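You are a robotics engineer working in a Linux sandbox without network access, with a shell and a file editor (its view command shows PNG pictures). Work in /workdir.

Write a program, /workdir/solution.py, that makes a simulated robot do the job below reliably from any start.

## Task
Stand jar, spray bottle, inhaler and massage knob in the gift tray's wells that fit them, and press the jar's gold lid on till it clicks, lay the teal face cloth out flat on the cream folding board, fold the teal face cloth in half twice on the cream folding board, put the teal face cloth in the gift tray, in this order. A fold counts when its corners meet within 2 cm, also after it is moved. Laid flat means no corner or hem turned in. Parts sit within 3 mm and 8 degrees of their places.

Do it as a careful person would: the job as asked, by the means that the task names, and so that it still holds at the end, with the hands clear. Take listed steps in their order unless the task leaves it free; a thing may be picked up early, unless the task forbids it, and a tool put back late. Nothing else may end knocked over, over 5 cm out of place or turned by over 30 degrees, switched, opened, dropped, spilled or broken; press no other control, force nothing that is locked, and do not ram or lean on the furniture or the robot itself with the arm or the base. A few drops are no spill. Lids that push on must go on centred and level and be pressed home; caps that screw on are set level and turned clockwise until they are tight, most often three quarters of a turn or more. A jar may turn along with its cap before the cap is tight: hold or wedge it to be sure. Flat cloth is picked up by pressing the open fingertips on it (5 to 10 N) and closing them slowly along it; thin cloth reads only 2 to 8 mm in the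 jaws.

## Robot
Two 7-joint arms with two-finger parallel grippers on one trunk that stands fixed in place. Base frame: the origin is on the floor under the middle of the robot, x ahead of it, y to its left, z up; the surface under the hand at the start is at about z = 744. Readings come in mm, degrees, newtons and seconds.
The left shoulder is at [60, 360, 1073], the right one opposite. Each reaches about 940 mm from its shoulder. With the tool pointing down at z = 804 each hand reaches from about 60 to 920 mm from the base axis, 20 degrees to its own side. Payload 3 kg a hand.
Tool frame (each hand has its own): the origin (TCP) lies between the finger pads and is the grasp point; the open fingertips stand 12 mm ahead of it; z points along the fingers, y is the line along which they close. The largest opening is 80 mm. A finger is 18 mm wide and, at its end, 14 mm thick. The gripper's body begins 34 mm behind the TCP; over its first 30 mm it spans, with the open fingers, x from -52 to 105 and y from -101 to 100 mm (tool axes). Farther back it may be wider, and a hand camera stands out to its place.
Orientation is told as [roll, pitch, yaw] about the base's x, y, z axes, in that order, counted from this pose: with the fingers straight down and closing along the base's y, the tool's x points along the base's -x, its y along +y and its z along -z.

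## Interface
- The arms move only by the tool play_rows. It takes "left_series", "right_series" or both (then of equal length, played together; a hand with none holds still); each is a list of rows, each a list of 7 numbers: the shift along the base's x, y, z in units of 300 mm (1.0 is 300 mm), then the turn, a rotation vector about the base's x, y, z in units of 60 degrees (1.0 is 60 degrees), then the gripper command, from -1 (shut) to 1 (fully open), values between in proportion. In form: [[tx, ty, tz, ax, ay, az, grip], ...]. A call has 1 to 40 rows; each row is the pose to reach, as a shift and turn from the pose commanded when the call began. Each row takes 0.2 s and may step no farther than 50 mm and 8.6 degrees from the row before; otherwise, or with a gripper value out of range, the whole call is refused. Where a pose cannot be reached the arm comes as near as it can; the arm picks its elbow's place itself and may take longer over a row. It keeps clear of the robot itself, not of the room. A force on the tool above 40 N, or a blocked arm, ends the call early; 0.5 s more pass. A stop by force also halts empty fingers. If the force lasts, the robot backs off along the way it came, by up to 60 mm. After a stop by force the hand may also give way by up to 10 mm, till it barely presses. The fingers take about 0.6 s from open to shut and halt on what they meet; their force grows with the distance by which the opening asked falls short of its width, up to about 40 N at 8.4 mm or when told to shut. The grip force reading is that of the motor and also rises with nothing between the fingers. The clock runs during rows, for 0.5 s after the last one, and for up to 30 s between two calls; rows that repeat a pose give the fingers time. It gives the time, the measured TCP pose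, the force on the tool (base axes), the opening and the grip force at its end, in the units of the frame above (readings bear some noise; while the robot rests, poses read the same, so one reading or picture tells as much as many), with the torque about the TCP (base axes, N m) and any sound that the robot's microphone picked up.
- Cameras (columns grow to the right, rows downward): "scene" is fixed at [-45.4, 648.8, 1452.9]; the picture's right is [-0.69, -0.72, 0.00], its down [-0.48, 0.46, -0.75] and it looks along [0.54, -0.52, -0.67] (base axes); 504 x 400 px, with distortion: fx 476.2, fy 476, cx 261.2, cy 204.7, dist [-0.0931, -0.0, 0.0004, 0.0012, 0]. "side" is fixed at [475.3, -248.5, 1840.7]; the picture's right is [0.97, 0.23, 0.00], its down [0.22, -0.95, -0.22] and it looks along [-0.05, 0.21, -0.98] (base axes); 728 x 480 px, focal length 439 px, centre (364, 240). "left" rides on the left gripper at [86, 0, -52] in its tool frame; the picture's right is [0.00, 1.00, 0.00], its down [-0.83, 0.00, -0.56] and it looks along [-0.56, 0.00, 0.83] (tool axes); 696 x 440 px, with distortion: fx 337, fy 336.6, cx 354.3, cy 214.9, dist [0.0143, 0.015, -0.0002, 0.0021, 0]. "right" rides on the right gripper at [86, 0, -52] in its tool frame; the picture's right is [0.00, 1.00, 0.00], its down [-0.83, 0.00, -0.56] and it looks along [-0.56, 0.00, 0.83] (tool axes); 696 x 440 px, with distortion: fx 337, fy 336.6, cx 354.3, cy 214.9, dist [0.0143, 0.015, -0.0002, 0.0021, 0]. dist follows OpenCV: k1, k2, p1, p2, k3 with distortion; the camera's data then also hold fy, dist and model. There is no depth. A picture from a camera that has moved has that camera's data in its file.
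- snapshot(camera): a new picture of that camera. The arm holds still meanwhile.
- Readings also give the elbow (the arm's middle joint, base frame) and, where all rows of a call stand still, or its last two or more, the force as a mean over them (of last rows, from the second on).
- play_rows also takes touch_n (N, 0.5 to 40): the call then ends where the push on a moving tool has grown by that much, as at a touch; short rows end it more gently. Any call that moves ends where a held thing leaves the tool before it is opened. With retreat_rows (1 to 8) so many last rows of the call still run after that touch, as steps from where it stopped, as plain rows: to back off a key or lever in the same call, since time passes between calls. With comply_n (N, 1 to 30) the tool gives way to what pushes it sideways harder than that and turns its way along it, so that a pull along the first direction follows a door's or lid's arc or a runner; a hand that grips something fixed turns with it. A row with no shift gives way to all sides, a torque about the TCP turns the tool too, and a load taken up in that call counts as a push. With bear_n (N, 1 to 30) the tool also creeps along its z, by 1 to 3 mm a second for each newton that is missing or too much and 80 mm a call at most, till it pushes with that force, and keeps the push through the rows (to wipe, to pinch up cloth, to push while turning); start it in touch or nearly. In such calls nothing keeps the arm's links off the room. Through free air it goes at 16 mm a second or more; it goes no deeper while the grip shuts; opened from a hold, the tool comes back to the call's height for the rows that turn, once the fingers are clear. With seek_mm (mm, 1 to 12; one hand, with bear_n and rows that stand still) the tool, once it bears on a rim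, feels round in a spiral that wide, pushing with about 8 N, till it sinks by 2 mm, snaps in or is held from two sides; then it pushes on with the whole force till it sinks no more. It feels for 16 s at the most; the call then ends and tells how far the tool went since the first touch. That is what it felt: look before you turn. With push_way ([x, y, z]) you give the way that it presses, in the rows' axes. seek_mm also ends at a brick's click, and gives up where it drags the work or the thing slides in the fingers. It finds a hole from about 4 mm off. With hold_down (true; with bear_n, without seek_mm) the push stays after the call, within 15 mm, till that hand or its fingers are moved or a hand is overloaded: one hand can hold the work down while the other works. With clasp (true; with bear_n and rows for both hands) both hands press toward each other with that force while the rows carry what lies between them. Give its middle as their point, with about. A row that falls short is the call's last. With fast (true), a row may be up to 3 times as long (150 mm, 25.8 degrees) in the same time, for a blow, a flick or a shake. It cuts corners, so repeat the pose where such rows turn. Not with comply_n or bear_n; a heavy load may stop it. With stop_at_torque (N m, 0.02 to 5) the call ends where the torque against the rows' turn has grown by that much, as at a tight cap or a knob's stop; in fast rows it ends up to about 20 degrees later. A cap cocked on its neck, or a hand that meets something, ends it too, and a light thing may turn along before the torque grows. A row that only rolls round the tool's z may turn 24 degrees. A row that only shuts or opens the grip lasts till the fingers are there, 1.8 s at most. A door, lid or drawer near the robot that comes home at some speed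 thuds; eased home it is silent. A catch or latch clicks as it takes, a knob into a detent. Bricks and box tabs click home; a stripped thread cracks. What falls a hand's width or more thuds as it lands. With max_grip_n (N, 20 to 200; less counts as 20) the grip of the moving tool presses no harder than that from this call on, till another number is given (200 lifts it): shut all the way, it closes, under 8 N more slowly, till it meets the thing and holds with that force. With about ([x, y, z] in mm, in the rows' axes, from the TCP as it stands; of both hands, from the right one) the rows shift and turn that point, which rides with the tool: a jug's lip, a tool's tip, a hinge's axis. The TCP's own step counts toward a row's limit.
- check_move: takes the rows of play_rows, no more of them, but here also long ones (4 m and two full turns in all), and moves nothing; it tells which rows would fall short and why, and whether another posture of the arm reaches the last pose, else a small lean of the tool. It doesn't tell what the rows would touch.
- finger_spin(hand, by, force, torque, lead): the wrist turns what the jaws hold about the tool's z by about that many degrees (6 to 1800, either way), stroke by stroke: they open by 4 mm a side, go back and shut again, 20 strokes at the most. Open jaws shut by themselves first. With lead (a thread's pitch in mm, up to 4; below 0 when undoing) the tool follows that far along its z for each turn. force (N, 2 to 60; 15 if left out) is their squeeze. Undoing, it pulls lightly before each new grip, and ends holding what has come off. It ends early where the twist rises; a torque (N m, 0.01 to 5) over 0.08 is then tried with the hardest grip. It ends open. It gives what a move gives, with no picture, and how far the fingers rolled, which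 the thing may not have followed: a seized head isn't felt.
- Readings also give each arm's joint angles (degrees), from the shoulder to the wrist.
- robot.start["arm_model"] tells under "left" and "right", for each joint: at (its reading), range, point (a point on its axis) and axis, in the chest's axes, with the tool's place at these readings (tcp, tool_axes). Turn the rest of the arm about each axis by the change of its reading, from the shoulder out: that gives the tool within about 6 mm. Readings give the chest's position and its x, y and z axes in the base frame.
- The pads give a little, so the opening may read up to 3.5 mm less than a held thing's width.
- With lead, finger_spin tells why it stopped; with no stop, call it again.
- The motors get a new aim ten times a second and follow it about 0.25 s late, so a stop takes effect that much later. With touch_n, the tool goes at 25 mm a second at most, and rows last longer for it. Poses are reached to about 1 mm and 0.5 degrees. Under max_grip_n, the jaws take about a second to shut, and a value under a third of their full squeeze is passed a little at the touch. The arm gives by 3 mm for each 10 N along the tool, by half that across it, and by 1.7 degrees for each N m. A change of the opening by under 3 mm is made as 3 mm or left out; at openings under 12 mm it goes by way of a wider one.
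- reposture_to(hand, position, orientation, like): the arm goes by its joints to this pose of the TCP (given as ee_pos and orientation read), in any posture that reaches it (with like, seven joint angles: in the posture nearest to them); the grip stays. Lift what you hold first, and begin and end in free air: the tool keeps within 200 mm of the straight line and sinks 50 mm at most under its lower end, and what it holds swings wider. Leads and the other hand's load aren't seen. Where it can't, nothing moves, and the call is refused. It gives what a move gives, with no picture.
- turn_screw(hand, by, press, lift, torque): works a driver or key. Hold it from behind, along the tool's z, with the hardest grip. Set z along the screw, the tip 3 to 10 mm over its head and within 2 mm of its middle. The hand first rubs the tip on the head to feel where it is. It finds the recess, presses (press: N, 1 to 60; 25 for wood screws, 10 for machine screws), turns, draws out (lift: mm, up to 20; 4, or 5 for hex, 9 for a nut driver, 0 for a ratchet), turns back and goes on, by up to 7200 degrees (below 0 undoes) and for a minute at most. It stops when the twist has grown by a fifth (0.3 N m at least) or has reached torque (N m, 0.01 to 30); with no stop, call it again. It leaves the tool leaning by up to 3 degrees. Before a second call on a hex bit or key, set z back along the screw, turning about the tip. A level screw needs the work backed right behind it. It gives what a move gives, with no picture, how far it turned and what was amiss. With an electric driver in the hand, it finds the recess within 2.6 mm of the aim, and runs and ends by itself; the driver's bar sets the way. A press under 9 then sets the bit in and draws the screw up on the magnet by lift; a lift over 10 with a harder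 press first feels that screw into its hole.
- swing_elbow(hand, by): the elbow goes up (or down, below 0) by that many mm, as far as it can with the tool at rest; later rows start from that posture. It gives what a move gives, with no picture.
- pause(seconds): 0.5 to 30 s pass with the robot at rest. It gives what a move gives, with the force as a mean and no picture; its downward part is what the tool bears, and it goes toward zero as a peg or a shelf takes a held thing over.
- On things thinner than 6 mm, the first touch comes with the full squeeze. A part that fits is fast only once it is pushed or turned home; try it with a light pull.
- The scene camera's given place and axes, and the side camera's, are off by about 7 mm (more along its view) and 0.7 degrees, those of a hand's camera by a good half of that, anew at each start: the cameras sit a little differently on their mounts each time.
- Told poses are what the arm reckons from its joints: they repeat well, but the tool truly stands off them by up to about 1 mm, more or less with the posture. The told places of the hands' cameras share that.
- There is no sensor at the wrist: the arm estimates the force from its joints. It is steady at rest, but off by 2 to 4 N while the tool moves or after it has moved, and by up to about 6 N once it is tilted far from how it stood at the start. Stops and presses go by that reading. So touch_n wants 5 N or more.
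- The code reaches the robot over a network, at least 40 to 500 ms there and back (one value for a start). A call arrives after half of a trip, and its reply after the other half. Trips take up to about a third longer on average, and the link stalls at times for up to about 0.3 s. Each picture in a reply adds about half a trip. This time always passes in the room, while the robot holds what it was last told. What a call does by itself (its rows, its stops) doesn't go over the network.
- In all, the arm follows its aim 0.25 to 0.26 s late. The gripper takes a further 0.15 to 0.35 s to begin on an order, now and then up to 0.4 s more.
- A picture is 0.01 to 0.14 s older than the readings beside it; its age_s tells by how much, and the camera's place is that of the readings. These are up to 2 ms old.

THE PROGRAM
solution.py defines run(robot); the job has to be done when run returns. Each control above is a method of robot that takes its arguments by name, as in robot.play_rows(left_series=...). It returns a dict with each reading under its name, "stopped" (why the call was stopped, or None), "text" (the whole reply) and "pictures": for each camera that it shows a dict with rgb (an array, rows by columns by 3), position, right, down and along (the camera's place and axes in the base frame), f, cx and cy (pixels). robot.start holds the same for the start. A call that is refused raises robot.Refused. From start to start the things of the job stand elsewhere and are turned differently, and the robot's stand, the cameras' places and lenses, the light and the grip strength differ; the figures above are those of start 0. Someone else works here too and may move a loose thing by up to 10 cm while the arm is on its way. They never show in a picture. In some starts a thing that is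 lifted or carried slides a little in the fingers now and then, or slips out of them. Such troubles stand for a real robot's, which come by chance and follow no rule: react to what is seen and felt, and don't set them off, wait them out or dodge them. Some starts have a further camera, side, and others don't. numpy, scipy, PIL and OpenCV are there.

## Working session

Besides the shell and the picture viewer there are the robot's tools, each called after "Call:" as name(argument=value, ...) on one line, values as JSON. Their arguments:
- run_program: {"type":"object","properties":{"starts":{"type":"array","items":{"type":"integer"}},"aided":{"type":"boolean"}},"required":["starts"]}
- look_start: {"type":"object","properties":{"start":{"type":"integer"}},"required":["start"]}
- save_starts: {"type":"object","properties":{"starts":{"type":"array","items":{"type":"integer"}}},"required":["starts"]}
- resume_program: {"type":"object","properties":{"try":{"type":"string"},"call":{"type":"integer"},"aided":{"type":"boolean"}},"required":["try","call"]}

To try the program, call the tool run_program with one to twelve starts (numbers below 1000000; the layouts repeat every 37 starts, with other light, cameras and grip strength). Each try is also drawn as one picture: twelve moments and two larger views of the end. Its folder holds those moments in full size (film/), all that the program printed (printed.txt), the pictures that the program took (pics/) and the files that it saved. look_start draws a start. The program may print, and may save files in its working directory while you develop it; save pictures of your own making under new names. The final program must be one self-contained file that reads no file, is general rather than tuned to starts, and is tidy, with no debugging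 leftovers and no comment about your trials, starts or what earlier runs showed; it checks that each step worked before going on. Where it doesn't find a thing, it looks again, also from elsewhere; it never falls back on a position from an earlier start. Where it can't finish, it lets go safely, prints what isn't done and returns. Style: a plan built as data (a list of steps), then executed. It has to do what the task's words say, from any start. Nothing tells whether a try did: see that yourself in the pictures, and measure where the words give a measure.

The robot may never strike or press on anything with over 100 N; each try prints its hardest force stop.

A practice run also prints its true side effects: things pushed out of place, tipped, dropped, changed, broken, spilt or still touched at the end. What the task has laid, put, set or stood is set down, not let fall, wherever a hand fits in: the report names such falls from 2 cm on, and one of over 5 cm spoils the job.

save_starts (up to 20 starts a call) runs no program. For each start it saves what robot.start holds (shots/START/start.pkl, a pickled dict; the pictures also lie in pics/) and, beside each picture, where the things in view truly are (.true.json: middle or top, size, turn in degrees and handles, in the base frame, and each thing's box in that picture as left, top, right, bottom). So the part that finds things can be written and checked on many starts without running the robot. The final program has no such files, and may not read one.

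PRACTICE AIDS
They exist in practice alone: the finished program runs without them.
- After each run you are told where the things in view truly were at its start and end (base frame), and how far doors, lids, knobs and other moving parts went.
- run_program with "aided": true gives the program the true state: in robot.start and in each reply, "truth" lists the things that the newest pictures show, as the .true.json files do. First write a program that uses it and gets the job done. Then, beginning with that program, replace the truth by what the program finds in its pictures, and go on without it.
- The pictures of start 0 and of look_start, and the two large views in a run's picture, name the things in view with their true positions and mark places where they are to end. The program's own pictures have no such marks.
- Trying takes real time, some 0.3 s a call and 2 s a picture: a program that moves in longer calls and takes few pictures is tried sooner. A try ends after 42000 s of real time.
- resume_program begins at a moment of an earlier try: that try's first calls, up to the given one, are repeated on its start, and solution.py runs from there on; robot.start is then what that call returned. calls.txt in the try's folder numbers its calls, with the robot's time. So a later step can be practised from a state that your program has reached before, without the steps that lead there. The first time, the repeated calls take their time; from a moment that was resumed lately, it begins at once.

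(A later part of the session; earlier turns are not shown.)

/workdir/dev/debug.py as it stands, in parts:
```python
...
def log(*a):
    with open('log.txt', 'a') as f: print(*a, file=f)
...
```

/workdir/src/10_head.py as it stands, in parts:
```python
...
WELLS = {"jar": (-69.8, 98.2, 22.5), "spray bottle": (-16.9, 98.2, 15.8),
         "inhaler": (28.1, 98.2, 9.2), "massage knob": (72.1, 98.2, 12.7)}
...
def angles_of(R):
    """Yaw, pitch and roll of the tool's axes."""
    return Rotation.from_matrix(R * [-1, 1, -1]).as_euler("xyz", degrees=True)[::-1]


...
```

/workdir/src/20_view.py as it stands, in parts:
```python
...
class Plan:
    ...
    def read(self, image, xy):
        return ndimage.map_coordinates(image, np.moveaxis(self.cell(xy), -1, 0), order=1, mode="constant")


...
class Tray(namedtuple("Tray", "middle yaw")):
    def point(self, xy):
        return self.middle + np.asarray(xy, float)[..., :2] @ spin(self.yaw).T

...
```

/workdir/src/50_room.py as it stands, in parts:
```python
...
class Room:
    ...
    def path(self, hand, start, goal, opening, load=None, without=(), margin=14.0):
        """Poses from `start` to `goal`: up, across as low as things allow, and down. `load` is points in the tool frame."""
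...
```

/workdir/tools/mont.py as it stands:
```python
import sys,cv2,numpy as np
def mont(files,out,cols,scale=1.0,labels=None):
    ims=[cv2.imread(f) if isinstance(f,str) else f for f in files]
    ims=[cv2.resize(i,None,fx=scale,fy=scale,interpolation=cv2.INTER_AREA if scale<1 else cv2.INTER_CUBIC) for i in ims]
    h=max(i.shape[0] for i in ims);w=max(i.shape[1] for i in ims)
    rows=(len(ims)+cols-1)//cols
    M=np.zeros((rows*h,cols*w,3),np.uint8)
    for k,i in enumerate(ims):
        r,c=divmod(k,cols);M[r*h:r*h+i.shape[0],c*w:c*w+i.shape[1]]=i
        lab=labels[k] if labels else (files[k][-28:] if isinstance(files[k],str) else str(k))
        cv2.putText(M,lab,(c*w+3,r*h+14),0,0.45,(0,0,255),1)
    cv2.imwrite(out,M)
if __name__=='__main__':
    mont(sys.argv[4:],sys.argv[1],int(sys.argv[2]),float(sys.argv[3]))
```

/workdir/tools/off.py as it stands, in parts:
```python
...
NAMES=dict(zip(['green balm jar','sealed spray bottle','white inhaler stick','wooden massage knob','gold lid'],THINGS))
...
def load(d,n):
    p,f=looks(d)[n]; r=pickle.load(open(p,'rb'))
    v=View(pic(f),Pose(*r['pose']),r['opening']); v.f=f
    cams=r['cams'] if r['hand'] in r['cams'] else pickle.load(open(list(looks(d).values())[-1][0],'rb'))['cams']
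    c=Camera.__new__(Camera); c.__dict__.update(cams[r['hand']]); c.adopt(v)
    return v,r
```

```bash
cd /workdir; cat src/60_job.py; cat dev/debug.py
```

```text
# ---------------------------------------------------------------- looking round and getting about

PARK = {"left": Pose(np.array([330.0, 560.0, 1100.0]), tool()), "right": Pose(np.array([330.0, -480.0, 1100.0]), tool())}
SURVEYS = (((480, 400), (480, -100)), ((420, 250), (420, -200)), ((560, 520), (560, 60)))
SURVEY_Z = 1130.0
LID_SEAT = 30.0         # the shut lid's rim above the jar's foot


class Worker:
    """The robot at its workplace."""

    def __init__(self, robot):
        self.arms = Arms(robot)
        self.room = None
        self.placed = set()
        self.load = None
        self.setbacks = 0

    def park(self, hand):
        if dist(self.arms.pose(hand).p, PARK[hand].p) > 30:
            self.follow(hand, PARK[hand], 80.0)

    def follow(self, hand, goal, opening, load=None, without=(), step=42.0):
        """Go to the goal by a free path. Returns why the move was stopped, or None."""
        arms = self.arms
        for attempt in range(3):
            start = arms.pose(hand)
            path = self.room.path(hand, start, goal, max(opening, arms.width(hand)), load, without)
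            if opening > arms.opening[hand] and path[0].p[2] > start.p[2] + 5:      # the jaws open once they are clear
                arms.go(hand, path.pop(0), step=step)
            stop = arms.go(hand, *path or [goal], opening=opening, step=step)
            if attempt == 0 and (stop == FELL_SHORT or arms.twisted(hand)):
                self.untwist(hand, goal)
            elif stop != FELL_SHORT:
                break
        return stop

    def untwist(self, hand, goal):
        """Bring the arm back to its usual posture, high over the goal and away from the wall."""
        def aloft(point):
            point = np.array([min(point[0], self.room.wall - 200), point[1], max(point[2], 1000)])
            reach = point[:2] - SHOULDER[hand][:2]
            return at_height(SHOULDER[hand][:2] + min(np.linalg.norm(reach), 680) * unit(reach), point[2])

        arms = self.arms
        for side_step in ((0, 0, 0), (0, 0, 0), (60, 0, 0), (20, SIDE[hand] * 60, 0), (30, 0, -20)):
            here = shifted(arms.pose(hand), side_step)
            arms.go(hand, here, Pose(at_height(here.p, max(here.p[2], 900)), here.R), Pose(aloft(here.p), here.R))
            if arms.pose(hand).p[2] > 890:
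                return arms.reposture(hand, aloft(goal.p), float(angles_of(goal.R)[0]))
            arms.raise_elbow(hand)

    def travel(self, hand, goal, opening=80.0, **options):
        self.park(OTHER[hand])
        return self.follow(hand, goal, opening, **options)

    def view_of(self, target, height, hands=HANDS, yaw=0.0, aslant=0.0):
        """A picture of the target by the first of these hands that gets there."""
        for hand in hands:
            pose = self.room.viewpoint(hand, target, height, yaw, aslant)
            if pose is not None:
                self.travel(hand, pose)
                return self.arms.look(hand)
        raise Trouble("no hand gets a view of the place")

    def nearest_hands(self, xy):
        return sorted(HANDS, key=lambda hand: dist(xy[:2], SHOULDER[hand][:2]))

    def survey(self):
        """Find the board, calibrate the hands' cameras on it, and find the tray and the things."""
        arms, views, middle = self.arms, {hand: [] for hand in HANDS}, None
        for places in SURVEYS:
            arms.move({hand: [Pose(at_height(xy, SURVEY_Z), tool(0, 12))] for hand, xy in zip(HANDS, places)}, opening=80.0)
            for hand in HANDS:
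                views[hand].append(arms.look(hand))
            middle = find_board(views["left"] + views["right"])
            if middle is not None:
                break
        else:
            raise Trouble("the folding board was not found")
        self.room = Room(middle)
        for hand, side in (("right", 1), ("left", -1)):
            for count, (height, yaw) in enumerate(((330, 0), (270, 55), (300, 25), (250, -30), (360, 10))):
                views[hand].append(self.view_of(at_height(middle, BOARD_Z), height, [hand], side * yaw))
                if count and (camera := Camera(views[hand], middle)).fits:
                    break
            else:
                raise Trouble(f"the {hand} hand's camera could not be calibrated")
            arms.cameras[hand] = camera
        self.room = Room(np.mean([camera.board for camera in arms.cameras.values()], 0))
        views = [arms.cameras[hand].adopt(view) for hand in ("right", "left") for view in views[hand]]
        if not any(map(self.note_tray, views)):
            self.search(self.note_tray, (0, -330), "gift tray")
        for view in views:
            self.note_things(view)
        view = self.view_of(at_height(self.room.board + (-70, 340), TABLE_Z), 400)
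        self.note_things(view)
        self.note_cloth(view)
        for thing in THINGS:
            if thing not in self.room.stances:
                self.search_thing(thing)
        return True

    def search(self, note, near, name):
        """Look over the table, beginning at that place, till `note` reports success with a picture."""
        spots = sorted(itertools.product((-90, 90), (-330, -110, 110, 350)), key=lambda spot: dist(spot, near))
        for yaw, spot in itertools.product((0, 40), [near, *spots]):
            target = at_height(self.room.board + spot, TABLE_Z)
            found = note(self.view_of(target, 300, self.nearest_hands(target), yaw))
            if found:
                return found
        raise Trouble(f"the {name} was not found")

    def search_thing(self, thing):
        """Find a thing that is not where it was, however it has come to lie."""
        last = self.room.stances.pop(thing, None)
        near = (0, 330) if last is None else np.clip(last.p[:2] - self.room.board, (-140, -400), (140, 430))
        self.search(lambda view: self.examine(view, thing), near, thing.name)

    def examine(self, view, thing):
        """Follow up what looks like the thing in a picture with a second one. Returns whether it is the thing."""
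        room, tried = self.room, []
        with self.hiding(view, thing):
            guesses = guess_stances(view, thing, room.floor_at)
            for middle in map(thing.middle, guesses):
                if len(tried) == 2 or any(dist(middle, other) < 30 for other in tried):
                    continue
                tried.append(middle)
                for yaw, aslant in sorted(((0, 0), (0, 28), (55, 28), (-55, 28)), key=lambda way: abs(
                        dist(unit(view.place - middle), unit([*-math.tan(math.radians(way[1])) * direction(way[0]), 1])) - 0.55))[:2]:
                    second = self.view_of(middle, 230, self.nearest_hands(middle), yaw, aslant)
                    with self.hiding(second, thing):
                        score, stance = max((triangulate([view, second], thing, guess) for guess in guesses), key=first)
                    log('examine', score, thing.middle(stance), tilt(stance), heading(stance.R[:, 2])) #DBG
                    if score:
                        floor = room.floor_at(stance.p) or TABLE_Z
                        level = stands(stance) and abs(stance.p[2] - floor) < 6
                        room.stances[thing] = upright(at_height(thing.middle(stance), floor)) if level else stance
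                        return True
        return False

    def hiding(self, view, thing):
        """Meanwhile the picture does not count where other things cover it from nearer by."""
        place = self.room.stances.get(thing)
        limit = math.inf if place is None else dist(place.p[:2], view.place[:2]) - 5
        return view.without({other: stance for other, stance in self.room.stances.items()
                             if dist(stance.p[:2], view.place[:2]) < limit and other is not thing and (thing, other) != (LID, JAR)})

    def note_things(self, view):
        for thing in THINGS:
            if thing not in self.placed and not (self.load and self.load.thing is thing):
                self.note_thing(view, thing)

    def note_thing(self, view, thing):
        """Update a loose thing's place from a picture. Returns whether that shows it."""
        room, stance = self.room, None
        last = room.stances.get(thing)
        if last is not None:
            with self.hiding(view, thing):
                stance = confirm(view, thing, last, SLIDING if stands(last) else SWIVELLING)[1]
        if stance is None and (last is None or stands(last)):
            stance = find_standing(view, thing, lambda xy: None if room.tray.covers(xy, 15) else room.floor_at(xy))
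        if stance is not None:
            room.stances[thing] = stance
        return stance is not None

    def note_cloth(self, view):
        """The cloth in a picture, or None; the hands will keep clear of it."""
        cloth = sight_cloth(view, self.room.low - 90, self.room.high + 30)
        if cloth:
            self.room.cloth = cloth.blocks()
        return cloth

    def note_tray(self, view, well=None):
        """Update the tray's place from a picture, most exactly at the given empty well. Returns whether that worked."""
        room = self.room
        tray = room.tray and self.fit_tray(view, room.tray, well)
        if tray is None:
            rough = sight_tray(view, room.low, room.high)
            tray = rough and self.fit_tray(view, rough, well)
        if tray is not None:
            room.tray = tray
            room.stances.update({thing: upright(self.place_of(thing)) for thing in self.placed})
        return tray is not None

    def fit_tray(self, view, tray, well):
        """The tray near this place, by its empty wells or else by the things in it; or None."""
        taken = {thing: upright(tray.well(thing.name)) for thing in self.placed if thing.name in WELLS}
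        empty = sorted(set(WELLS) - {thing.name for thing in taken}, key=lambda name: (name != well, -WELLS[name][2]))
        if empty:
            with view.without(taken):
                found = fit_wells(view, tray, empty)
            if found or well:
                return found
        if LID in self.placed:
            taken[LID] = shifted(taken.pop(JAR), LID_SEAT * UP)
        pairs = []
        for thing, stance in taken.items():
            fitted = fit_outline([view], thing, stance, reaches=(9.0, 5.0, 3.0, 2.0), lowest=INSERT_Z + 2)
            if edge_match(view, thing, fitted, INSERT_Z + 2) > 0.7:
                pairs.append((tray.local(stance.p), fitted.p[:2]))
        if len(pairs) < min(max(len(taken), 2), 3):
            return None
        wells, places = np.swapaxes(pairs, 0, 1)
        fit = least_squares(lambda v: (Tray(v[:2], v[2]).point(wells) - places).ravel(), [*tray.middle, tray.yaw])
        log('tray by things', fit.x, fit.fun) #DBG
        return Tray(fit.x[:2], fit.x[2]) if np.abs(fit.fun).max() < 3 else None

    def place_of(self, thing):
        """Where the thing's foot is to end."""
        return self.room.tray.well(JAR.name) + LID_SEAT * UP if thing is LID else self.room.tray.well(thing.name)


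# ================= development only
import time as _time, pickle as _pickle, traceback as _tb
np.set_printoptions(precision=1, suppress=True, linewidth=200)
def log(*a):
    with open('log.txt', 'a') as f: print(*a, file=f)
_calls = [0]
class _Robot:
    def __init__(s, r): s.r = r; s.start = r.start; s.Refused = r.Refused
    def __getattr__(s, name):
        def call(**kw):
            t0 = _time.time(); _calls[0] += 1
            try: r = getattr(s.r, name)(**kw)
            except s.Refused as e: log('REFUSED', name, e); _calls[0] -= 1; raise
            if r.get('clock', 0) > _last.get('limit', 1300): raise KeyboardInterrupt('time limit')
            if name == 'snapshot':
                tr = r.get('truth') or []
                c = [t for t in tr if t['name'] == 'teal face cloth']
                _last['truth'] = tr
                log(f'#{_calls[0]} look', kw['camera'], *[(t['own_corners'], t['lies_open'], t['top_z']) for t in c if _last.get('cloth')])
            elif 'clock' in r and 'left_ee_pos' in r:
                hs = [h for h in HANDS if h + '_series' in kw or kw.get('hand') == h] or HANDS
                o = {k: v for k, v in kw.items() if not k.endswith('series')}
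                log(f"#{_calls[0]} [{r['clock']:.1f} +{_time.time()-t0:.0f}s]", len(kw.get(hs[0] + '_series', [])), o or '', *[f"{h[0].upper()} {r[h+'_ee_pos']} {r[h+'_orientation']} w{r[h+'_width']} g{r[h+'_gripper_force']} F{r[h+'_ft_force']} J{np.round(r[h+'_joint angles']).astype(int).tolist()}" for h in hs], r['stopped'] or '', *[(k, v) for k, v in r.items() if 'sound' in k or 'heard' in k or 'out of reach' in k])
            else: log(f'#{_calls[0]}', name, r['text'][:300])
            return r
        return call
_last = {'cloth': True}
def _wrap(cls, name):
    f = getattr(cls, name)
    def show(a):
        if isinstance(a, Thing): return a.name
        if isinstance(a, Pose): return f'P{a.p}'
        if isinstance(a, Grasp): return f'G({a.cost:.0f},{a.hand},{angles_of(a.pose.R)[:2].round()},w{a.width:.0f}/{a.opening:.0f})'
        if isinstance(a, Handling): return f'H({a.cost:.0f},' + ' '.join(f'{h[0]}{p.edge}{heading(p.inward):.0f}' for h, p in a.pinches.items()) + f' n{len(next(iter(a.paths.values()))) if a.paths else 0})'
        if isinstance(a, Cloth): return f'Cloth(area {a.area/CLOTH_SIDE**2:.2f} whole {a.whole} ' + ' '.join(f'{c.tip}{heading(c.hems[0]):.0f}/{heading(c.hems[1]):.0f}' for c in a.corners) + ')'
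        if isinstance(a, (tuple, list)) and not hasattr(a, '_fields'): return '(' + ', '.join(show(x) for x in a) + ')'
        if isinstance(a, dict): return str(list(a))
        if isinstance(a, (View, Plan)) or callable(a): return type(a).__name__
        if isinstance(a, float): return f'{a:.2f}'
        return str(a)[:160]
    def g(self, *a, **k):
        log('>', name, *map(show, a))
        try: r = f(self, *a, **k)
        except Trouble: raise
        except Exception: log('EXC', _tb.format_exc()[-600:]); raise
        log('<', name, show(r)); return r
    setattr(cls, name, g)
_look = Arms.look
def _look2(self, hand):
    v = _look(self, hand); w = _last.get('worker')
    _pickle.dump(dict(clock=self.reading['clock'], extra={k: getattr(w, k) for k in ('side',) if hasattr(w, k)}, hand=hand, pose=tuple(v.hand), opening=v.opening, cams={h: c.__dict__ for h, c in self.cameras.items()}, truth=_last.get('truth'),
                      board=w and w.room and w.room.board, tray=w and w.room and w.room.tray and tuple(w.room.tray)), open(f'v{_calls[0]:03d}.pkl', 'wb'))
    v.number = _calls[0]
    return v
Arms.look = _look2
_init = Worker.__init__
def _init2(self, robot): _init(self, robot); _last['worker'] = self
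Worker.__init__ = _init2
for _c in [c for c in list(globals().values()) if isinstance(c, type) and issubclass(c, Worker)]:
    for _n in list(_c.__dict__):
        if callable(_c.__dict__[_n]) and _n not in ('__init__', 'park', 'follow', 'travel', 'nearest_hands', 'place_of', 'holding_pose', 'still_holds', 'view_of', 'note_things', 'note_thing', 'note_cloth', 'let_go', 'load_stance', 'handling', 'drape', 'flat_middle', 'turn_over', 'stowing', 'untwist_', 'sheet_plans', 'triangle_plans', 'trail_plans', 'second_folds', 'first_fold', 'foldings', 'stowings', 'towing', 'misgiving', 'hiding', 'at_place', 'see_box', 'fit_tray', 'look_at_load', 'sits_home', 'lower', 'over_place') and not _n.startswith('_'): _wrap(_c, _n)
_release = Folder.release
def _release2(self, hands, opening):
    if _last.get('shots', False):
        for h in hands: self.arms.look(h)
    _release(self, hands, opening)
Folder.release = _release2
PLAN = [s._replace(action=getattr(Folder, s.action.__name__)) for s in PLAN]
_run = run
def run(robot):
    try: _run(_Robot(robot))
    except BaseException: log(_tb.format_exc()); print(_tb.format_exc()[-300:])
```

```bash
cd /workdir; cat > scratch/t64.py <<'E'
import sys; sys.path.insert(0,'tools')
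from off import *
import re
inv={v.name:k for k,v in NAMES.items()}
rows=[]
for d in sorted(glob.glob('runs/02[6-9]_*')+glob.glob('runs/030_*')):
    lines=open(d+'/log.txt').read().split('\n')
    last=None; thing=None
    for i,l in enumerate(lines):
        m=re.match(r'#(\d+) look',l)
        if m: last=int(m.group(1))
        m=re.match(r'inhand (.*) [-\d.]+$',l)
        if m: thing=m.group(1)
        m=re.match(r'> feel_in \[(.*)\]',l)
        if m:
            mouth=np.array(m.group(1).split(),float)
            deps=[]; res=None
            for l2 in lines[i+1:]:
                m2=re.match(r'depth \[(.*)\]',l2)
                if m2: deps.append(np.array(m2.group(1).split(),float))
                if l2.startswith('< feel_in'): res=l2.split()[-1]; break
            try: r=pickle.load(open(f'{d}/v{last:03d}.pkl','rb'))
            except Exception: continue
            T={t['name']:t for t in (r.get('truth') or [])}
            if 'brown gift tray' not in T or not deps: continue
            t=T['brown gift tray']
            if thing=='gold lid': true=np.array(T['green balm jar']['centre'][:2]) if 'green balm jar' in T else np.full(2,np.nan)
            else: true=Tray(np.array(t['centre'][:2]),t['yaw']).point(WELLS[thing][:2])
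            y,p,_=angles_of(r['pose'][1])
            rows.append((d[5:],thing,len(deps),res,mouth[:2]-true,deps[0],y,p,last))
from collections import Counter
for th in inv:
    R=[r for r in rows if r[1]==th]
    print(th,len(R),Counter(r[2] for r in R),'aim err sd',np.nanstd([r[4] for r in R],0),np.nanmean([r[4] for r in R],0),'track',np.std([r[5][:2] for r in R],0))
for r in rows:
    if r[2]>1 or r[5][2]>2.5 and r[1]!='gold lid': print(*r)
E
python scratch/t64.py
```

```text
jar 24 Counter({1: 23, 7: 1}) aim err sd [0.62 0.87] [0.04 0.06] track [0.52 0.49]
spray bottle 22 Counter({1: 22}) aim err sd [0.54 0.81] [-0.04 -0.01] track [0.4  0.42]
inhaler 22 Counter({1: 22}) aim err sd [0.36 0.87] [-0.06  0.01] track [0.39 0.53]
massage knob 22 Counter({1: 22}) aim err sd [0.77 0.76] [-0.02 -0.03] track [0.4  0.38]
gold lid 28 Counter({1: 21, 7: 5, 5: 1, 3: 1}) aim err sd [1.02 1.56] [0.74 0.08] track [0.31 0.32]
029_start28 jar 7 True [0.56 0.71] [ 1.2  0.3 14.7] -70.2 -31.599999999999994 23
029_start28 gold lid 7 False [ 2.4 -2. ] [ 0.1 -0.4 14.1] -50.1 -25.4 167
029_start28 gold lid 7 False [2.2 3.2] [-0.2  0.4 14.1] 59.8 0.1000000000000065 212
029_start28 gold lid 7 False [1.5 3.1] [-0.3 -0.4 14.2] 60.399999999999984 0.0 255
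029_start28 gold lid 7 False [1.2 2.6] [ 0.4 -0.1 14.5] 59.5 -0.1000000000000065 298
029_start28 gold lid 7 False [1.5 1.5] [ 0.4  0.3 14. ] 59.7 0.4000000000000133 355
029_start28 gold lid 5 True [ 0.9 -1.9] [ 0.1 -0.3 12.7] -79.79999999999998 0.09999999999999377 398
029_start3 jar 1 True [-0.29  0.76] [0.8 0.3 4.7] -60.00000000000001 -25.09999999999999 23
029_start35 gold lid 3 True [ 1.  -1.6] [ 0.9 -0.5  8. ] -50.39999999999999 -24.69999999999999 131
```

```bash
cd /workdir; cat > scratch/t65.py <<'E'
import sys; sys.path.insert(0,'tools')
from off import *
import re
inv={v.name:k for k,v in NAMES.items()}
rows={}
for d in sorted(glob.glob('runs/02[6-9]_*')+glob.glob('runs/030_*')):
    last=None
    for l in open(d+'/log.txt').read().split('\n'):
        m=re.match(r'#(\d+) look',l)
        if m: last=int(m.group(1))
        m=re.match(r'home (.*) \[(.*)\] (\S+) (\S+)',l)
        if m:
            try: r=pickle.load(open(f'{d}/v{last:03d}.pkl','rb'))
            except Exception: continue
            T={t['name']:t for t in (r.get('truth') or [])}
            t=T.get(inv[m.group(1)])
            rows.setdefault(m.group(1),[]).append((d[5:],last,np.linalg.norm(np.array(m.group(2).split(),float)).round(1),float(m.group(3)),float(m.group(4)),t and t['tilt'],t and t['centre'][2]))
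for k,R in rows.items():
    a=np.array([r[2:5] for r in R])
    print(k,len(R),'dist',np.percentile(a[:,0],[50,80,90,97]),'edges',np.percentile(a[:,1],[3,10,20,50]),'tint',np.percentile(a[:,2],[3,10,20,50]))
for r in rows['jar']:
    if r[2]>2 or r[3]<0.9 or r[4]<0.85: print(*r)
E
python scratch/t65.py; sed -n 1,110p src/50_room.py
```

```text
jar 52 dist [0.85 1.9  3.   3.84] edges [0.8  0.96 0.98 1.  ] tint [0.26 0.64 0.68 0.69]
spray bottle 70 dist [0.9  1.5  2.   2.29] edges [0.92 0.94 0.95 0.96] tint [0.78 0.8  0.8  0.83]
inhaler 73 dist [0.7  1.2  1.88 2.28] edges [0.74 0.81 0.95 1.  ] tint [1. 1. 1. 1.]
massage knob 70 dist [0.8  1.2  1.31 1.9 ] edges [0.93 0.94 0.95 1.  ] tint [0.89 0.9  0.91 0.94]
gold lid 82 dist [1.55 2.5  3.19 5.1 ] edges [0.73 0.89 0.99 1.  ] tint [0.73 0.88 0.91 0.96]
026_start1 42 0.3 1.0 0.7 0 763.0
026_start1 45 0.2 1.0 0.71 0 763.0
026_start11 42 0.6 1.0 0.7 0 763.0
026_start11 45 0.8 1.0 0.73 0 763.0
026_start13 28 0.9 1.0 0.69 0 763.0
026_start13 31 1.0 1.0 0.71 0 763.0
026_start17 28 0.2 1.0 0.68 0 763.0
026_start17 31 0.3 1.0 0.71 0 763.0
026_start19 32 1.4 1.0 0.69 0 763.0
026_start19 35 0.4 1.0 0.73 0 763.0
026_start22 57 0.3 1.0 0.69 0 763.0
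026_start22 60 0.7 1.0 0.71 0 763.0
026_start26 28 1.9 1.0 0.7 0 763.0
026_start26 31 1.7 1.0 0.7 0 763.0
026_start27 28 1.9 1.0 0.7 0 763.0
026_start27 31 0.9 1.0 0.71 0 763.0
026_start33 28 0.5 1.0 0.68 0 763.0
026_start33 31 0.7 1.0 0.71 0 763.0
026_start4 28 0.3 1.0 0.68 0 763.0
026_start4 31 0.6 1.0 0.71 0 763.0
026_start6 52 0.8 1.0 0.69 0 763.0
026_start6 55 1.1 1.0 0.73 0 763.0
026_start8 28 0.8 0.98 0.68 0 763.0
026_start8 31 3.0 0.96 0.69 0 763.0
029_start0 28 4.0 0.86 0.67 0 763.0
029_start0 31 0.9 0.99 0.68 0 763.0
029_start15 32 1.3 1.0 0.67 0 763.0
029_start15 35 0.4 1.0 0.7 0 763.0
029_start18 42 0.4 1.0 0.69 0 763.0
029_start18 45 0.4 1.0 0.73 0 763.0
029_start2 28 1.0 0.98 0.68 0 763.0
029_start2 31 0.3 1.0 0.7 0 763.0
029_start21 28 0.1 1.0 0.69 0 763.0
029_start21 31 0.5 1.0 0.7 0 763.0
029_start24 28 0.8 1.0 0.69 0 763.0
029_start24 31 0.1 1.0 0.71 0 763.0
029_start28 53 3.6 0.36 0.0 27 770.0
029_start28 56 5.2 0.96 0.64 27 770.0
029_start28 56 2.3 0.97 0.63 27 770.0
029_start28 58 2.2 0.8 0.25 27 770.0
029_start28 58 3.0 0.8 0.26 27 770.0
029_start28 60 3.4 0.95 0.61 27 770.0
029_start3 28 1.0 0.99 0.68 0 763.0
029_start3 31 2.8 0.97 0.69 0 763.0
029_start35 28 1.1 0.99 0.68 0 763.0
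029_start35 31 1.0 0.98 0.69 0 763.0
029_start5 42 0.5 1.0 0.7 0 763.0
029_start5 45 0.4 1.0 0.71 0 763.0
029_start8 28 1.2 0.99 0.66 0 763.0
029_start8 31 3.7 0.96 0.69 0 763.0
029_start9 28 1.3 1.0 0.67 0 763.0
029_start9 31 0.8 1.0 0.71 0 763.0


# ---------------------------------------------------------------- what is where, and how to keep clear of it

Block = namedtuple("Block", "x y half_x half_y yaw rounding top soft", defaults=(False,))
Grasp = namedtuple("Grasp", "cost hand pose width opening")
Putting = namedtuple("Putting", "cost yaw")

LEANS = (0, 10, 18, 25, 32, 40, 46)
FALLEN_LEANS = (-58, -50, -35, -18, 0, 12, 22, 30, 38)
MOST_YAW = 172
YAWS = range(-170, 171, 10)
GRIP_SLACK = 16.0       # the jaws open this much wider than what they are to take
CLOTH_BITE = 40.0       # their usual opening for a pinch of cloth


def gaps(points, blocks):
    """For each point and block: the distance beside it, and the height above it."""
    x, y, half_x, half_y, yaw, rounding, top, _ = np.array(blocks, np.float32).T
    points = points.astype(np.float32)
    dx, dy = points[:, :1] - x, points[:, 1:2] - y
    c, s = np.cos(np.radians(yaw)), np.sin(np.radians(yaw))
    u, v = np.abs(dx * c + dy * s) - half_x, np.abs(dy * c - dx * s) - half_y
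    return np.hypot(np.maximum(u, 0), np.maximum(v, 0)) + np.minimum(np.maximum(u, v), 0) - rounding, points[:, 2:] - top


def tip_depth(lean):
    """How far the fingertips of a leaning hand reach below its TCP."""
    return FINGERTIP * math.cos(math.radians(lean)) + 9 * abs(math.sin(math.radians(lean)))


def yaws_along(angle):
    return [np.clip(wrap(angle + side), -MOST_YAW, MOST_YAW) for side in (0, 180)]


def lean_for(held):
    """The lean of the hand at which a held thing is upright."""
    return math.degrees(math.atan2(-held.R[0, 2], -held.R[2, 2]))


def by_its_ends(held):
    return abs(held.R[1, 2]) > 0.7


def holding_pose(held, yaw, base):
    """The hand that holds a thing upright with its foot at `base`."""
    R = tool(yaw, -lean_for(held))
    return Pose(base - R @ held.p, R)


def on_its_side(thing, held):
    """What counts as a held thing's foot and upright axes when it is to be laid down."""
    R = tool() if by_its_ends(held) else tool(0, -wrap(lean_for(held) - 90, 180))
    stance = absolute(Pose(np.zeros(3), R), held)
    return relative(Pose(np.zeros(3), R), upright(at_height(thing.middle(stance), thing.bottom(stance))))


class Room:
    """The places of the board, the tray, the things and the cloth, as last seen."""

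    def __init__(self, board):
        self.board = board
        self.low, self.high = board + TABLE_LOW, board + TABLE_HIGH
        self.wall = board[0] + WALL_X
        self.tray = None
        self.stances = {}
        self.cloth = []
        self.failures = []

    def floor_at(self, xy):
        """The height of the surface there, or None off the table."""
        xy = np.asarray(xy)[:2]
        if (xy < self.low - 12).any() or (xy > self.high + 12).any():
            return None
        if self.tray and self.tray.covers(xy):
            return INSERT_Z if self.tray.local(xy)[1] > INSERT_FROM else TRAY_FLOOR_Z
        return BOARD_Z if (np.abs(xy - self.board) < BOARD_HALF).all() else TABLE_Z

    def stands_level(self, thing, stance):
        return stands(stance) and len({self.floor_at(stance.p[:2] + offset) for offset in thing.profile[1, 0] * ring(8)}) == 1

    def blocks(self, without=()):
        found = [Block(*(self.low + self.high) / 2, *(self.high - self.low) / 2, 0, 0, TABLE_Z),
                 Block(*self.board, BOARD_HALF, BOARD_HALF, 0, 0, BOARD_Z)]
        for low, high, top in KEEP_OUT:
            found.append(Block(*(self.board + np.add(low, high) / 2), *np.subtract(high, low) / 2, 0, 0, top))
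        if self.tray:
            (x, y), wall = TRAY_HALF, TRAY_WALL / 2
            parts = [((0, 0), (x, y), TRAY_FLOOR_Z), ((0, (y + INSERT_FROM) / 2), (x, (y - INSERT_FROM) / 2), INSERT_Z)]
            for side in (-1, 1):
                parts += [((side * (x - wall), 0), (wall, y), RIM_Z), ((0, side * (y - wall)), (x, wall), RIM_Z)]
            found += [Block(*self.tray.point(middle), *half, self.tray.yaw, 0, top) for middle, half, top in parts]
        for thing, stance in self.stances.items():
            if thing not in without:
                found += thing.blocks(stance)
        return found + self.cloth

    def hard_blocks(self):
        return [block for block in self.blocks() if not block.soft]

    def crowding(self, hand, pose, opening, blocks):
        """What speaks against this pose of the hand; infinite where it is out of reach or touches something."""
        reach = reach_left(hand, pose)
        if reach < 0:
            return math.inf
        points = pose.p + hand_points(opening) @ pose.R.T
        wall = self.wall - points[:, 0].max()
        beside, above = gaps(points[points[:, 2] < pose.p[2] + 130], blocks)
        clear = np.maximum(beside, above).min(0)
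        soft = np.array([block.soft for block in blocks])
```

```bash
cd /workdir; cat src/20_view.py | sed -n 1,125p
```

```text
# ---------------------------------------------------------------- pictures

def colour_of(rgb):
    """Per pixel the logarithms of red to green, of blue to green and of the brightness."""
    r, g, b = np.moveaxis(np.log(rgb.astype(np.float32) + 8), -1, 0)
    return np.stack([r - g, b - g, (r + g + b) / 3], -1)


def likeness(colour, tint, spread):
    """1 where a colour has this tint, falling to 0 away from it."""
    return np.exp(-0.5 * (((colour[..., :2] - np.float32(tint)) / np.float32(spread)) ** 2).sum(-1))


class View:
    """A picture of a hand's camera. Once that is calibrated, colours are told against the board's cream."""

    def __init__(self, picture, hand_pose, opening):
        self.rgb = np.ascontiguousarray(picture["rgb"], np.uint8)
        self.colour = cv2.GaussianBlur(colour_of(self.rgb), (0, 0), 0.7)
        self.hand = hand_pose
        u, _, vt = np.linalg.svd(np.array([picture[k] for k in ("right", "down", "along")], float).T)
        self.told = Pose(np.array(picture["position"], float), u @ vt)
        self.place, self.axes = self.told
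        self.lens = np.array([[picture["f"], 0, picture["cx"]],
                              [0, picture.get("fy", picture["f"]), picture["cy"]], [0, 0, 1.0]])
        self.distortion = np.array(picture.get("dist", [0] * 5), float)
        self.opening = opening
        self.hide_fingers(6.0)

    def correct(self, offset, mount):
        """Correct the told camera by an offset in the base frame and a shift and turn in its own axes."""
        self.place = self.told.p - offset + self.told.R @ mount[:3]
        self.axes = self.told.R @ Rotation.from_rotvec(np.radians(mount[3:])).as_matrix()

    def tool_point(self, point):
        return self.hand.p + point @ self.hand.R.T

    def project(self, points):
        points = np.asarray(points, float)
        c = (points.reshape(-1, 3) - self.place) @ self.axes
        x, y = np.clip(c[:, :2] / np.maximum(c[:, 2:], 0.01), -1.6, 1.6).T
        k1, k2, p1, p2, k3 = self.distortion
        r2 = x * x + y * y
        gain = 1 + r2 * (k1 + r2 * (k2 + r2 * k3))
        u = x * gain + 2 * p1 * x * y + p2 * (r2 + 2 * x * x)
        v = y * gain + p1 * (r2 + 2 * y * y) + 2 * p2 * x * y
        pixels = np.column_stack([u, v]) * np.diag(self.lens)[:2] + self.lens[:2, 2]
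        return pixels.reshape(points.shape[:-1] + (2,))

    def rays(self, pixels):
        flat = cv2.undistortPoints(np.asarray(pixels, float).reshape(-1, 1, 2), self.lens, self.distortion)
        return np.column_stack([flat.reshape(-1, 2), np.ones(len(flat))]) @ self.axes.T

    def on_plane(self, pixels, z):
        """Where the rays through these pixels meet the height z."""
        rays = self.rays(pixels)
        return self.place[:2] + rays[:, :2] * ((z - self.place[2]) / np.minimum(rays[:, 2:], -1e-3))

    def slopes(self):
        """Per pixel the gradients of the colour, scaled to about 1 at a clear edge."""
        colour = self.colour * np.float32([1.5, 1.5, 1])
        gradients = np.dstack([ndimage.gaussian_filter(colour, (1.2, 1.2, 0), order=order) for order in ((0, 1, 0), (1, 0, 0))])
        return gradients / np.sqrt((gradients ** 2).sum(-1, keepdims=True) + 0.02 ** 2)

    def grain(self):
        """Per pixel the direction across the edge, as a vector at twice its angle."""
        u, v = self.slopes[..., :3], self.slopes[..., 3:]
        return np.dstack([(u * u - v * v).sum(-1), 2 * (u * v).sum(-1)])

    def pixel_size(self, point):
        return dist(point, self.place) / self.lens[0, 0]

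    def sample(self, points, image=None):
        """The colours at a 2-D array of points, and where these are in plain sight."""
        pixels = self.project(points).astype(np.float32)
        u, v = pixels[..., 0], pixels[..., 1]
        values = cv2.remap(self.colour if image is None else image, u, v, cv2.INTER_LINEAR)
        hidden = cv2.remap(self.hidden, u, v, cv2.INTER_NEAREST, borderMode=cv2.BORDER_CONSTANT, borderValue=1)
        return values, hidden == 0

    @contextlib.contextmanager
    def without(self, stances):
        """Meanwhile the picture does not count where these things cover it."""
        before = self.hidden.copy()
        for thing, stance in stances.items():
            thing.shadow(self, stance, self.hidden)
        yield
        self.hidden = before

    def hide_fingers(self, margin):
        self.hidden = np.ones(self.rgb.shape[:2], np.uint8)
        self.hidden[2:-2, 2:-2] = 0
        sections = ((-margin, FINGERTIP + margin), (14 + margin, FINGERTIP + margin), (-margin, -30), (32, -30))
        for side in (-1, 1):
            corners = np.array([[x, side * (self.opening / 2 + y), z] for x in (-9 - margin, 9 + margin) for y, z in sections])
            hull = cv2.convexHull(np.round(self.project(self.tool_point(corners))).astype(np.int32))
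            cv2.fillConvexPoly(self.hidden, hull, 1)


class Plan:
    """A view redrawn from above at one height: rows run along x, columns along y."""

    def __init__(self, view, low, high, z, step=1.0):
        self.low, self.step = np.array(low, float), step
        self.grid = np.stack(np.meshgrid(np.arange(low[0], high[0], step), np.arange(low[1], high[1], step),
                                         indexing="ij"), -1)
        self.colour, self.seen = view.sample(at_height(self.grid, z))

    def cell(self, xy):
        return (np.asarray(xy, float) - self.low) / self.step

    def place(self, cell):
        return self.low + np.asarray(cell, float) * self.step

    def read(self, image, xy):
        return ndimage.map_coordinates(image, np.moveaxis(self.cell(xy), -1, 0), order=1, mode="constant")


def find_edges(view, points, outward, reach, least):
    """From each point look along `outward` for the steepest fall in brightness.
```

```bash
cd /workdir; sed -n 110,270p src/50_room.py
```

```text
        soft = np.array([block.soft for block in blocks])
        if wall < 4 or (clear[~soft] < 2.5).any():
            return math.inf
        return float((np.maximum(12 - clear[~soft], 0) ** 2).sum() + 4 * max(5 - clear[soft].min(initial=5), 0)
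                     + max(15 - wall, 0) ** 2 + 0.2 * max(20 - reach, 0) ** 2)

    def near(self, point, without=()):
        return [block for block in self.blocks(without) if gaps(point[None], [block])[0] < 220]

    def usual_holds(self, thing, stance):
        """Poses of the hand round a thing's upper end: (cost, pose, width, opening)."""
        axis, widths = stance.R[:, 2], (thing.grip_width, thing.grip_width + GRIP_SLACK)
        if tilt(stance) < 20:
            foot = stance.p - (np.clip(stance.p[0] + 27 - self.wall, 0, 6), 0, 0)
            for lean, yaw in itertools.product(LEANS, YAWS):
                yield 0.5 * lean, Pose(foot + (thing.grip_height - FINGERTIP + tip_depth(lean)) * axis, tool(yaw, -lean)), *widths
            return
        height = min(thing.grip_height, thing.height + 2)
        point = stance.p + (height if tilt(stance) < 120 else thing.height - height) * axis
        for lean, yaw in itertools.product(FALLEN_LEANS, yaws_along(heading(axis)) if tilt(stance) < 160 else YAWS):
            lowest = max(self.floor_at(point[:2] + 22 * direction(yaw + side)) or TABLE_Z for side in (-90, 90))
            yield 0.5 * abs(lean), Pose(at_height(point, max(point[2], lowest + 3 + tip_depth(lean))), tool(yaw, -lean)), *widths

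    def awkward_holds(self, thing, stance):
        """Other poses of the hand, for a thing in a tight place: anywhere along it, askew, or by its ends."""
        axis = stance.R[:, 2]
        if not 20 < tilt(stance) < 160:
            ways = [(0, thing.height - 4 if axis[2] > 0 else 4, yaw, 0) for yaw in YAWS]
        else:
            ways = [(abs(skew) + 40 * abs(share - 0.5), share * thing.height, yaw, skew) for share in (0.15, 0.33, 0.5, 0.67, 0.85)
                    for skew in (0, -22, 22) for yaw in yaws_along(heading(axis) + skew)]
        holds = [(cost, stance.p + height * axis, yaw, thing.width_at(height), abs(skew) / 2) for cost, height, yaw, skew in ways]
        if abs(axis[2]) < 0.25:
            holds += [(25, thing.middle(stance), yaw, thing.height, 0) for yaw in yaws_along(heading(axis) + 90)]
        for (cost, point, yaw, width, extra), lean, high, slack in itertools.product(holds, FALLEN_LEANS, (0, 1), (GRIP_SLACK, 7)):
            if width + extra + 6 < 80:
                pose = Pose(point + high * (tip_depth(lean) - 4) * UP, tool(yaw, -lean))
                yield 30 + cost + 0.5 * abs(lean) + 10 * high - 2 * (slack - GRIP_SLACK), pose, width, min(width + extra + slack, 80)

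    def misgiving(self, hand, pose):
        """What speaks against a pose like those that have failed."""
        return sum(80 for other in self.failures if other.hand == hand and dist(other.pose.p, pose.p) < 10 and turn_between(other.pose, pose) < 22)

    def pushing(self, thing):
        """The best way to shove a thing by one of its ends: (cost, hand, pose behind it, last pose), or None."""
        stance, found = self.stances[thing], []
        middle, hull = thing.middle(stance), thing.hull(stance)
        blocks, others = self.near(middle), self.near(middle, (thing,))
        goal = self.tray.point(COMPARTMENT) if self.tray.covers(middle) else self.board
        for way, share in itertools.product(ring(12), (-0.3, 0.3)):
            point = (middle + share * thing.height * stance.R[:, 2])[:2]
            behind = ((point - hull[:, :2]) @ way)[np.abs((point - hull[:, :2]) @ across(way)) < 20].max(initial=0) + 22
            floors = [self.floor_at(point + along * way) for along in (-behind, 0, 35, 130)]
            if None in floors:
                continue
            for hand, lean, yaw in itertools.product(HANDS, (0, 22, 42), range(-90, 91, 30)):
                start = Pose(at_height(point - behind * way, max(floors[:3]) + tip_depth(lean) + 5), tool(yaw, -lean))
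                end = shifted(start, at_height((behind + 35) * way, 0))
                cost = 150 * (1 - way @ unit(goal - point)) + 0.5 * lean + self.misgiving(hand, start) + self.crowding(hand, start, 0, blocks)
                if cost < math.inf:
                    cost += max(self.crowding(hand, between(start, end, part), 0, others) for part in (0.5, 1))
                    found.append((cost, hand, start, end))
        return min((push for push in found if push[0] < math.inf), key=first, default=None)

    def grasps(self, hand, thing, stance, without=(), awkward=False):
        """The best way to hold the thing for each slant that it may have between the fingers."""
        blocks, best = self.near(stance.p, (thing, *without)), {}
        for cost, pose, width, opening in (self.awkward_holds if awkward else self.usual_holds)(thing, stance):
            slant = round(lean_for(relative(pose, stance)) / 3)
            cost += 0.05 * abs(angles_of(pose.R)[0] - bearing(hand, stance.p))
            cost += self.misgiving(hand, pose)
            least = best[slant].cost if slant in best else math.inf
            if cost < least and (cost := cost + self.crowding(hand, pose, round(opening), blocks)) < least:
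                best[slant] = Grasp(cost, hand, pose, width, opening)
        return list(best.values())

    def putting(self, hand, held, base, opening, without=()):
        """The best way to stand a held thing at `base`; its cost is infinite if there is none."""
        blocks = self.near(base, without)
        if by_its_ends(held) or not -80 < lean_for(held) < 50:
            return Putting(math.inf, 0)
        return min(Putting(self.crowding(hand, holding_pose(held, yaw, base), round(opening), blocks)
                           + 0.05 * abs(yaw - bearing(hand, base)), yaw) for yaw in YAWS)

    def transfers(self, thing, stance, goal, without=(), laying=False, awkward=False):
        """The ways for one hand to stand, or lay, the thing at `goal`: (cost, taking, putting), the best first."""
        found = []
        for hand in HANDS:
            for take in self.grasps(hand, thing, stance, awkward=awkward):
                held = relative(take.pose, stance)
                rest = on_its_side(thing, held) if laying else held
                put = self.putting(hand, rest, goal, take.opening, (thing, *without))
                if put.cost < math.inf:
                    found.append((take.cost + put.cost + 0.5 * abs(lean_for(rest)), take, put))
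        return sorted(found, key=first)

    def reaching(self, hand, point, yaw):
        """The hand at this point, leaning, swung round and raised no more than it has to be: (cost, pose)."""
        axis = at_height(across(direction(bearing(hand, point))), 0)
        blocks = self.hard_blocks()
        for rise, swing in itertools.product((0, 14), (0, 20, -20)):
            poses = [(lean, Pose(point + rise * UP, turn(axis, -lean) @ tool(yaw + swing))) for lean in (0, 8, 16, 22, 27, 35, -12, -25)]
            cost, pose = min(((self.crowding(hand, pose, CLOTH_BITE, blocks) + abs(lean), pose) for lean, pose in poses), key=first)
            if cost < math.inf:
                break
        return cost + abs(swing) + 2 * rise, pose

    def pinching(self, hand, pinch, bite):
        """The ways to set the open fingertips on the cloth, one on each side of its edge: (cost, yaw, pose)."""
        middle = pinch.edge + bite.depth * pinch.inward
        floor = self.floor_at(middle) or TABLE_Z
        blocks, found = self.near(at_height(middle, floor)), []
        for side, lean in itertools.product((90, -90), (0, 12, -12, 22, -22, 32, -32)):
            yaw = wrap(heading(pinch.inward) + side)
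            R = turn(at_height(across(pinch.inward), 0), -bite.roll) @ tool(yaw, -lean)
            pose = Pose(at_height(middle, floor + tip_depth(lean) + 2 + (bite.opening / 2 + 7) * math.sin(math.radians(bite.roll))), R)
            found.append((self.crowding(hand, shifted(pose, 10 * UP), bite.opening, blocks) + 2 * abs(lean), yaw, pose))
        return sorted((option for option in found if option[0] < math.inf), key=first)

    def free_spots(self, thing):
        """Places on the board with room for a hand, those that both hands reach best first."""
        spots = [at_height(self.board + offset, BOARD_Z) for offset in itertools.product((-130, -40, 50), (-120, 0, 120))]
        spots = [s for s in spots if all(dist(s[:2], stance.p[:2]) > 80 for t, stance in self.stances.items() if t is not thing)]
        return sorted(spots, key=lambda s: max(dist(s, SHOULDER[hand]) for hand in HANDS))

    def path(self, hand, start, goal, opening, load=None, without=(), margin=14.0):
        """Poses from `start` to `goal`: up, across as low as things allow, and down. `load` is points in the tool frame."""
        count = max(math.ceil(dist(start.p[:2], goal.p[:2]) / 15), math.ceil(turn_between(start, goal) / 5), 1)
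        shape = hand_points(opening) if load is None else np.vstack([hand_points(opening), load])
        blocks, poses = self.blocks(without), []
        for k in range(count + 1):
            pose = between(start, goal, k / count)
            if 0 < k < count:
                pose = shifted(pose, -max(stretch(hand, pose) - 703, 0) * at_height(direction(bearing(hand, pose.p)), 0))
                pose = shifted(pose, (-max((pose.p + shape @ pose.R.T)[:, 0].max() - self.wall + 10, 0), 0, 0))
            beside, above = gaps(pose.p + shape @ pose.R.T, blocks)
            poses.append(shifted(pose, max(margin - above[beside < margin + 4].min(initial=margin), 0) * UP))
        heights = ndimage.maximum_filter1d([pose.p[2] for pose in poses], 5)
        steps = np.arange(count + 1)
        heights = (heights - 12.0 * np.abs(steps[:, None] - steps)).max(1)
        poses = [Pose(at_height(pose.p, z), pose.R) for pose, z in zip(poses, heights)]
        path = [start]
        for pose in poses + [goal]:
            if dist(pose.p, path[-1].p) > 0.5 or turn_between(pose, path[-1]) > 0.2:
                path.append(pose)
        return path[1:] or [goal]

    def viewpoint(self, hand, target, height, yaw=0.0, aslant=0.0):
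        """A pose from which the hand's camera, that high above it, sees the target well, from straight above or aslant."""
        options = []
        for pitch, aside, swing in itertools.product((22, 12, 2, -8, -18), (0, 8, 16), (0, 0.5, 1)):
            toward, slant = yaw + swing * (bearing(hand, target) - yaw), CAMERA_TILT - pitch - 7 + aside
            R = tool(toward, pitch)
            camera = at_height(target[:2] - height * math.tan(math.radians(slant)) * direction(toward), target[2] + height)
            pose = Pose(camera - R @ CAMERA_SPOT, R)
            if reach_left(hand, pose) > 5 and (pose.p + hand_points(80) @ R.T)[:, 0].max() < self.wall - 20:
                options.append((abs(slant - aslant) + 2 * aside + 0.2 * abs(toward - yaw), pose))
        return min(options, key=first, default=(0, None))[1]
```

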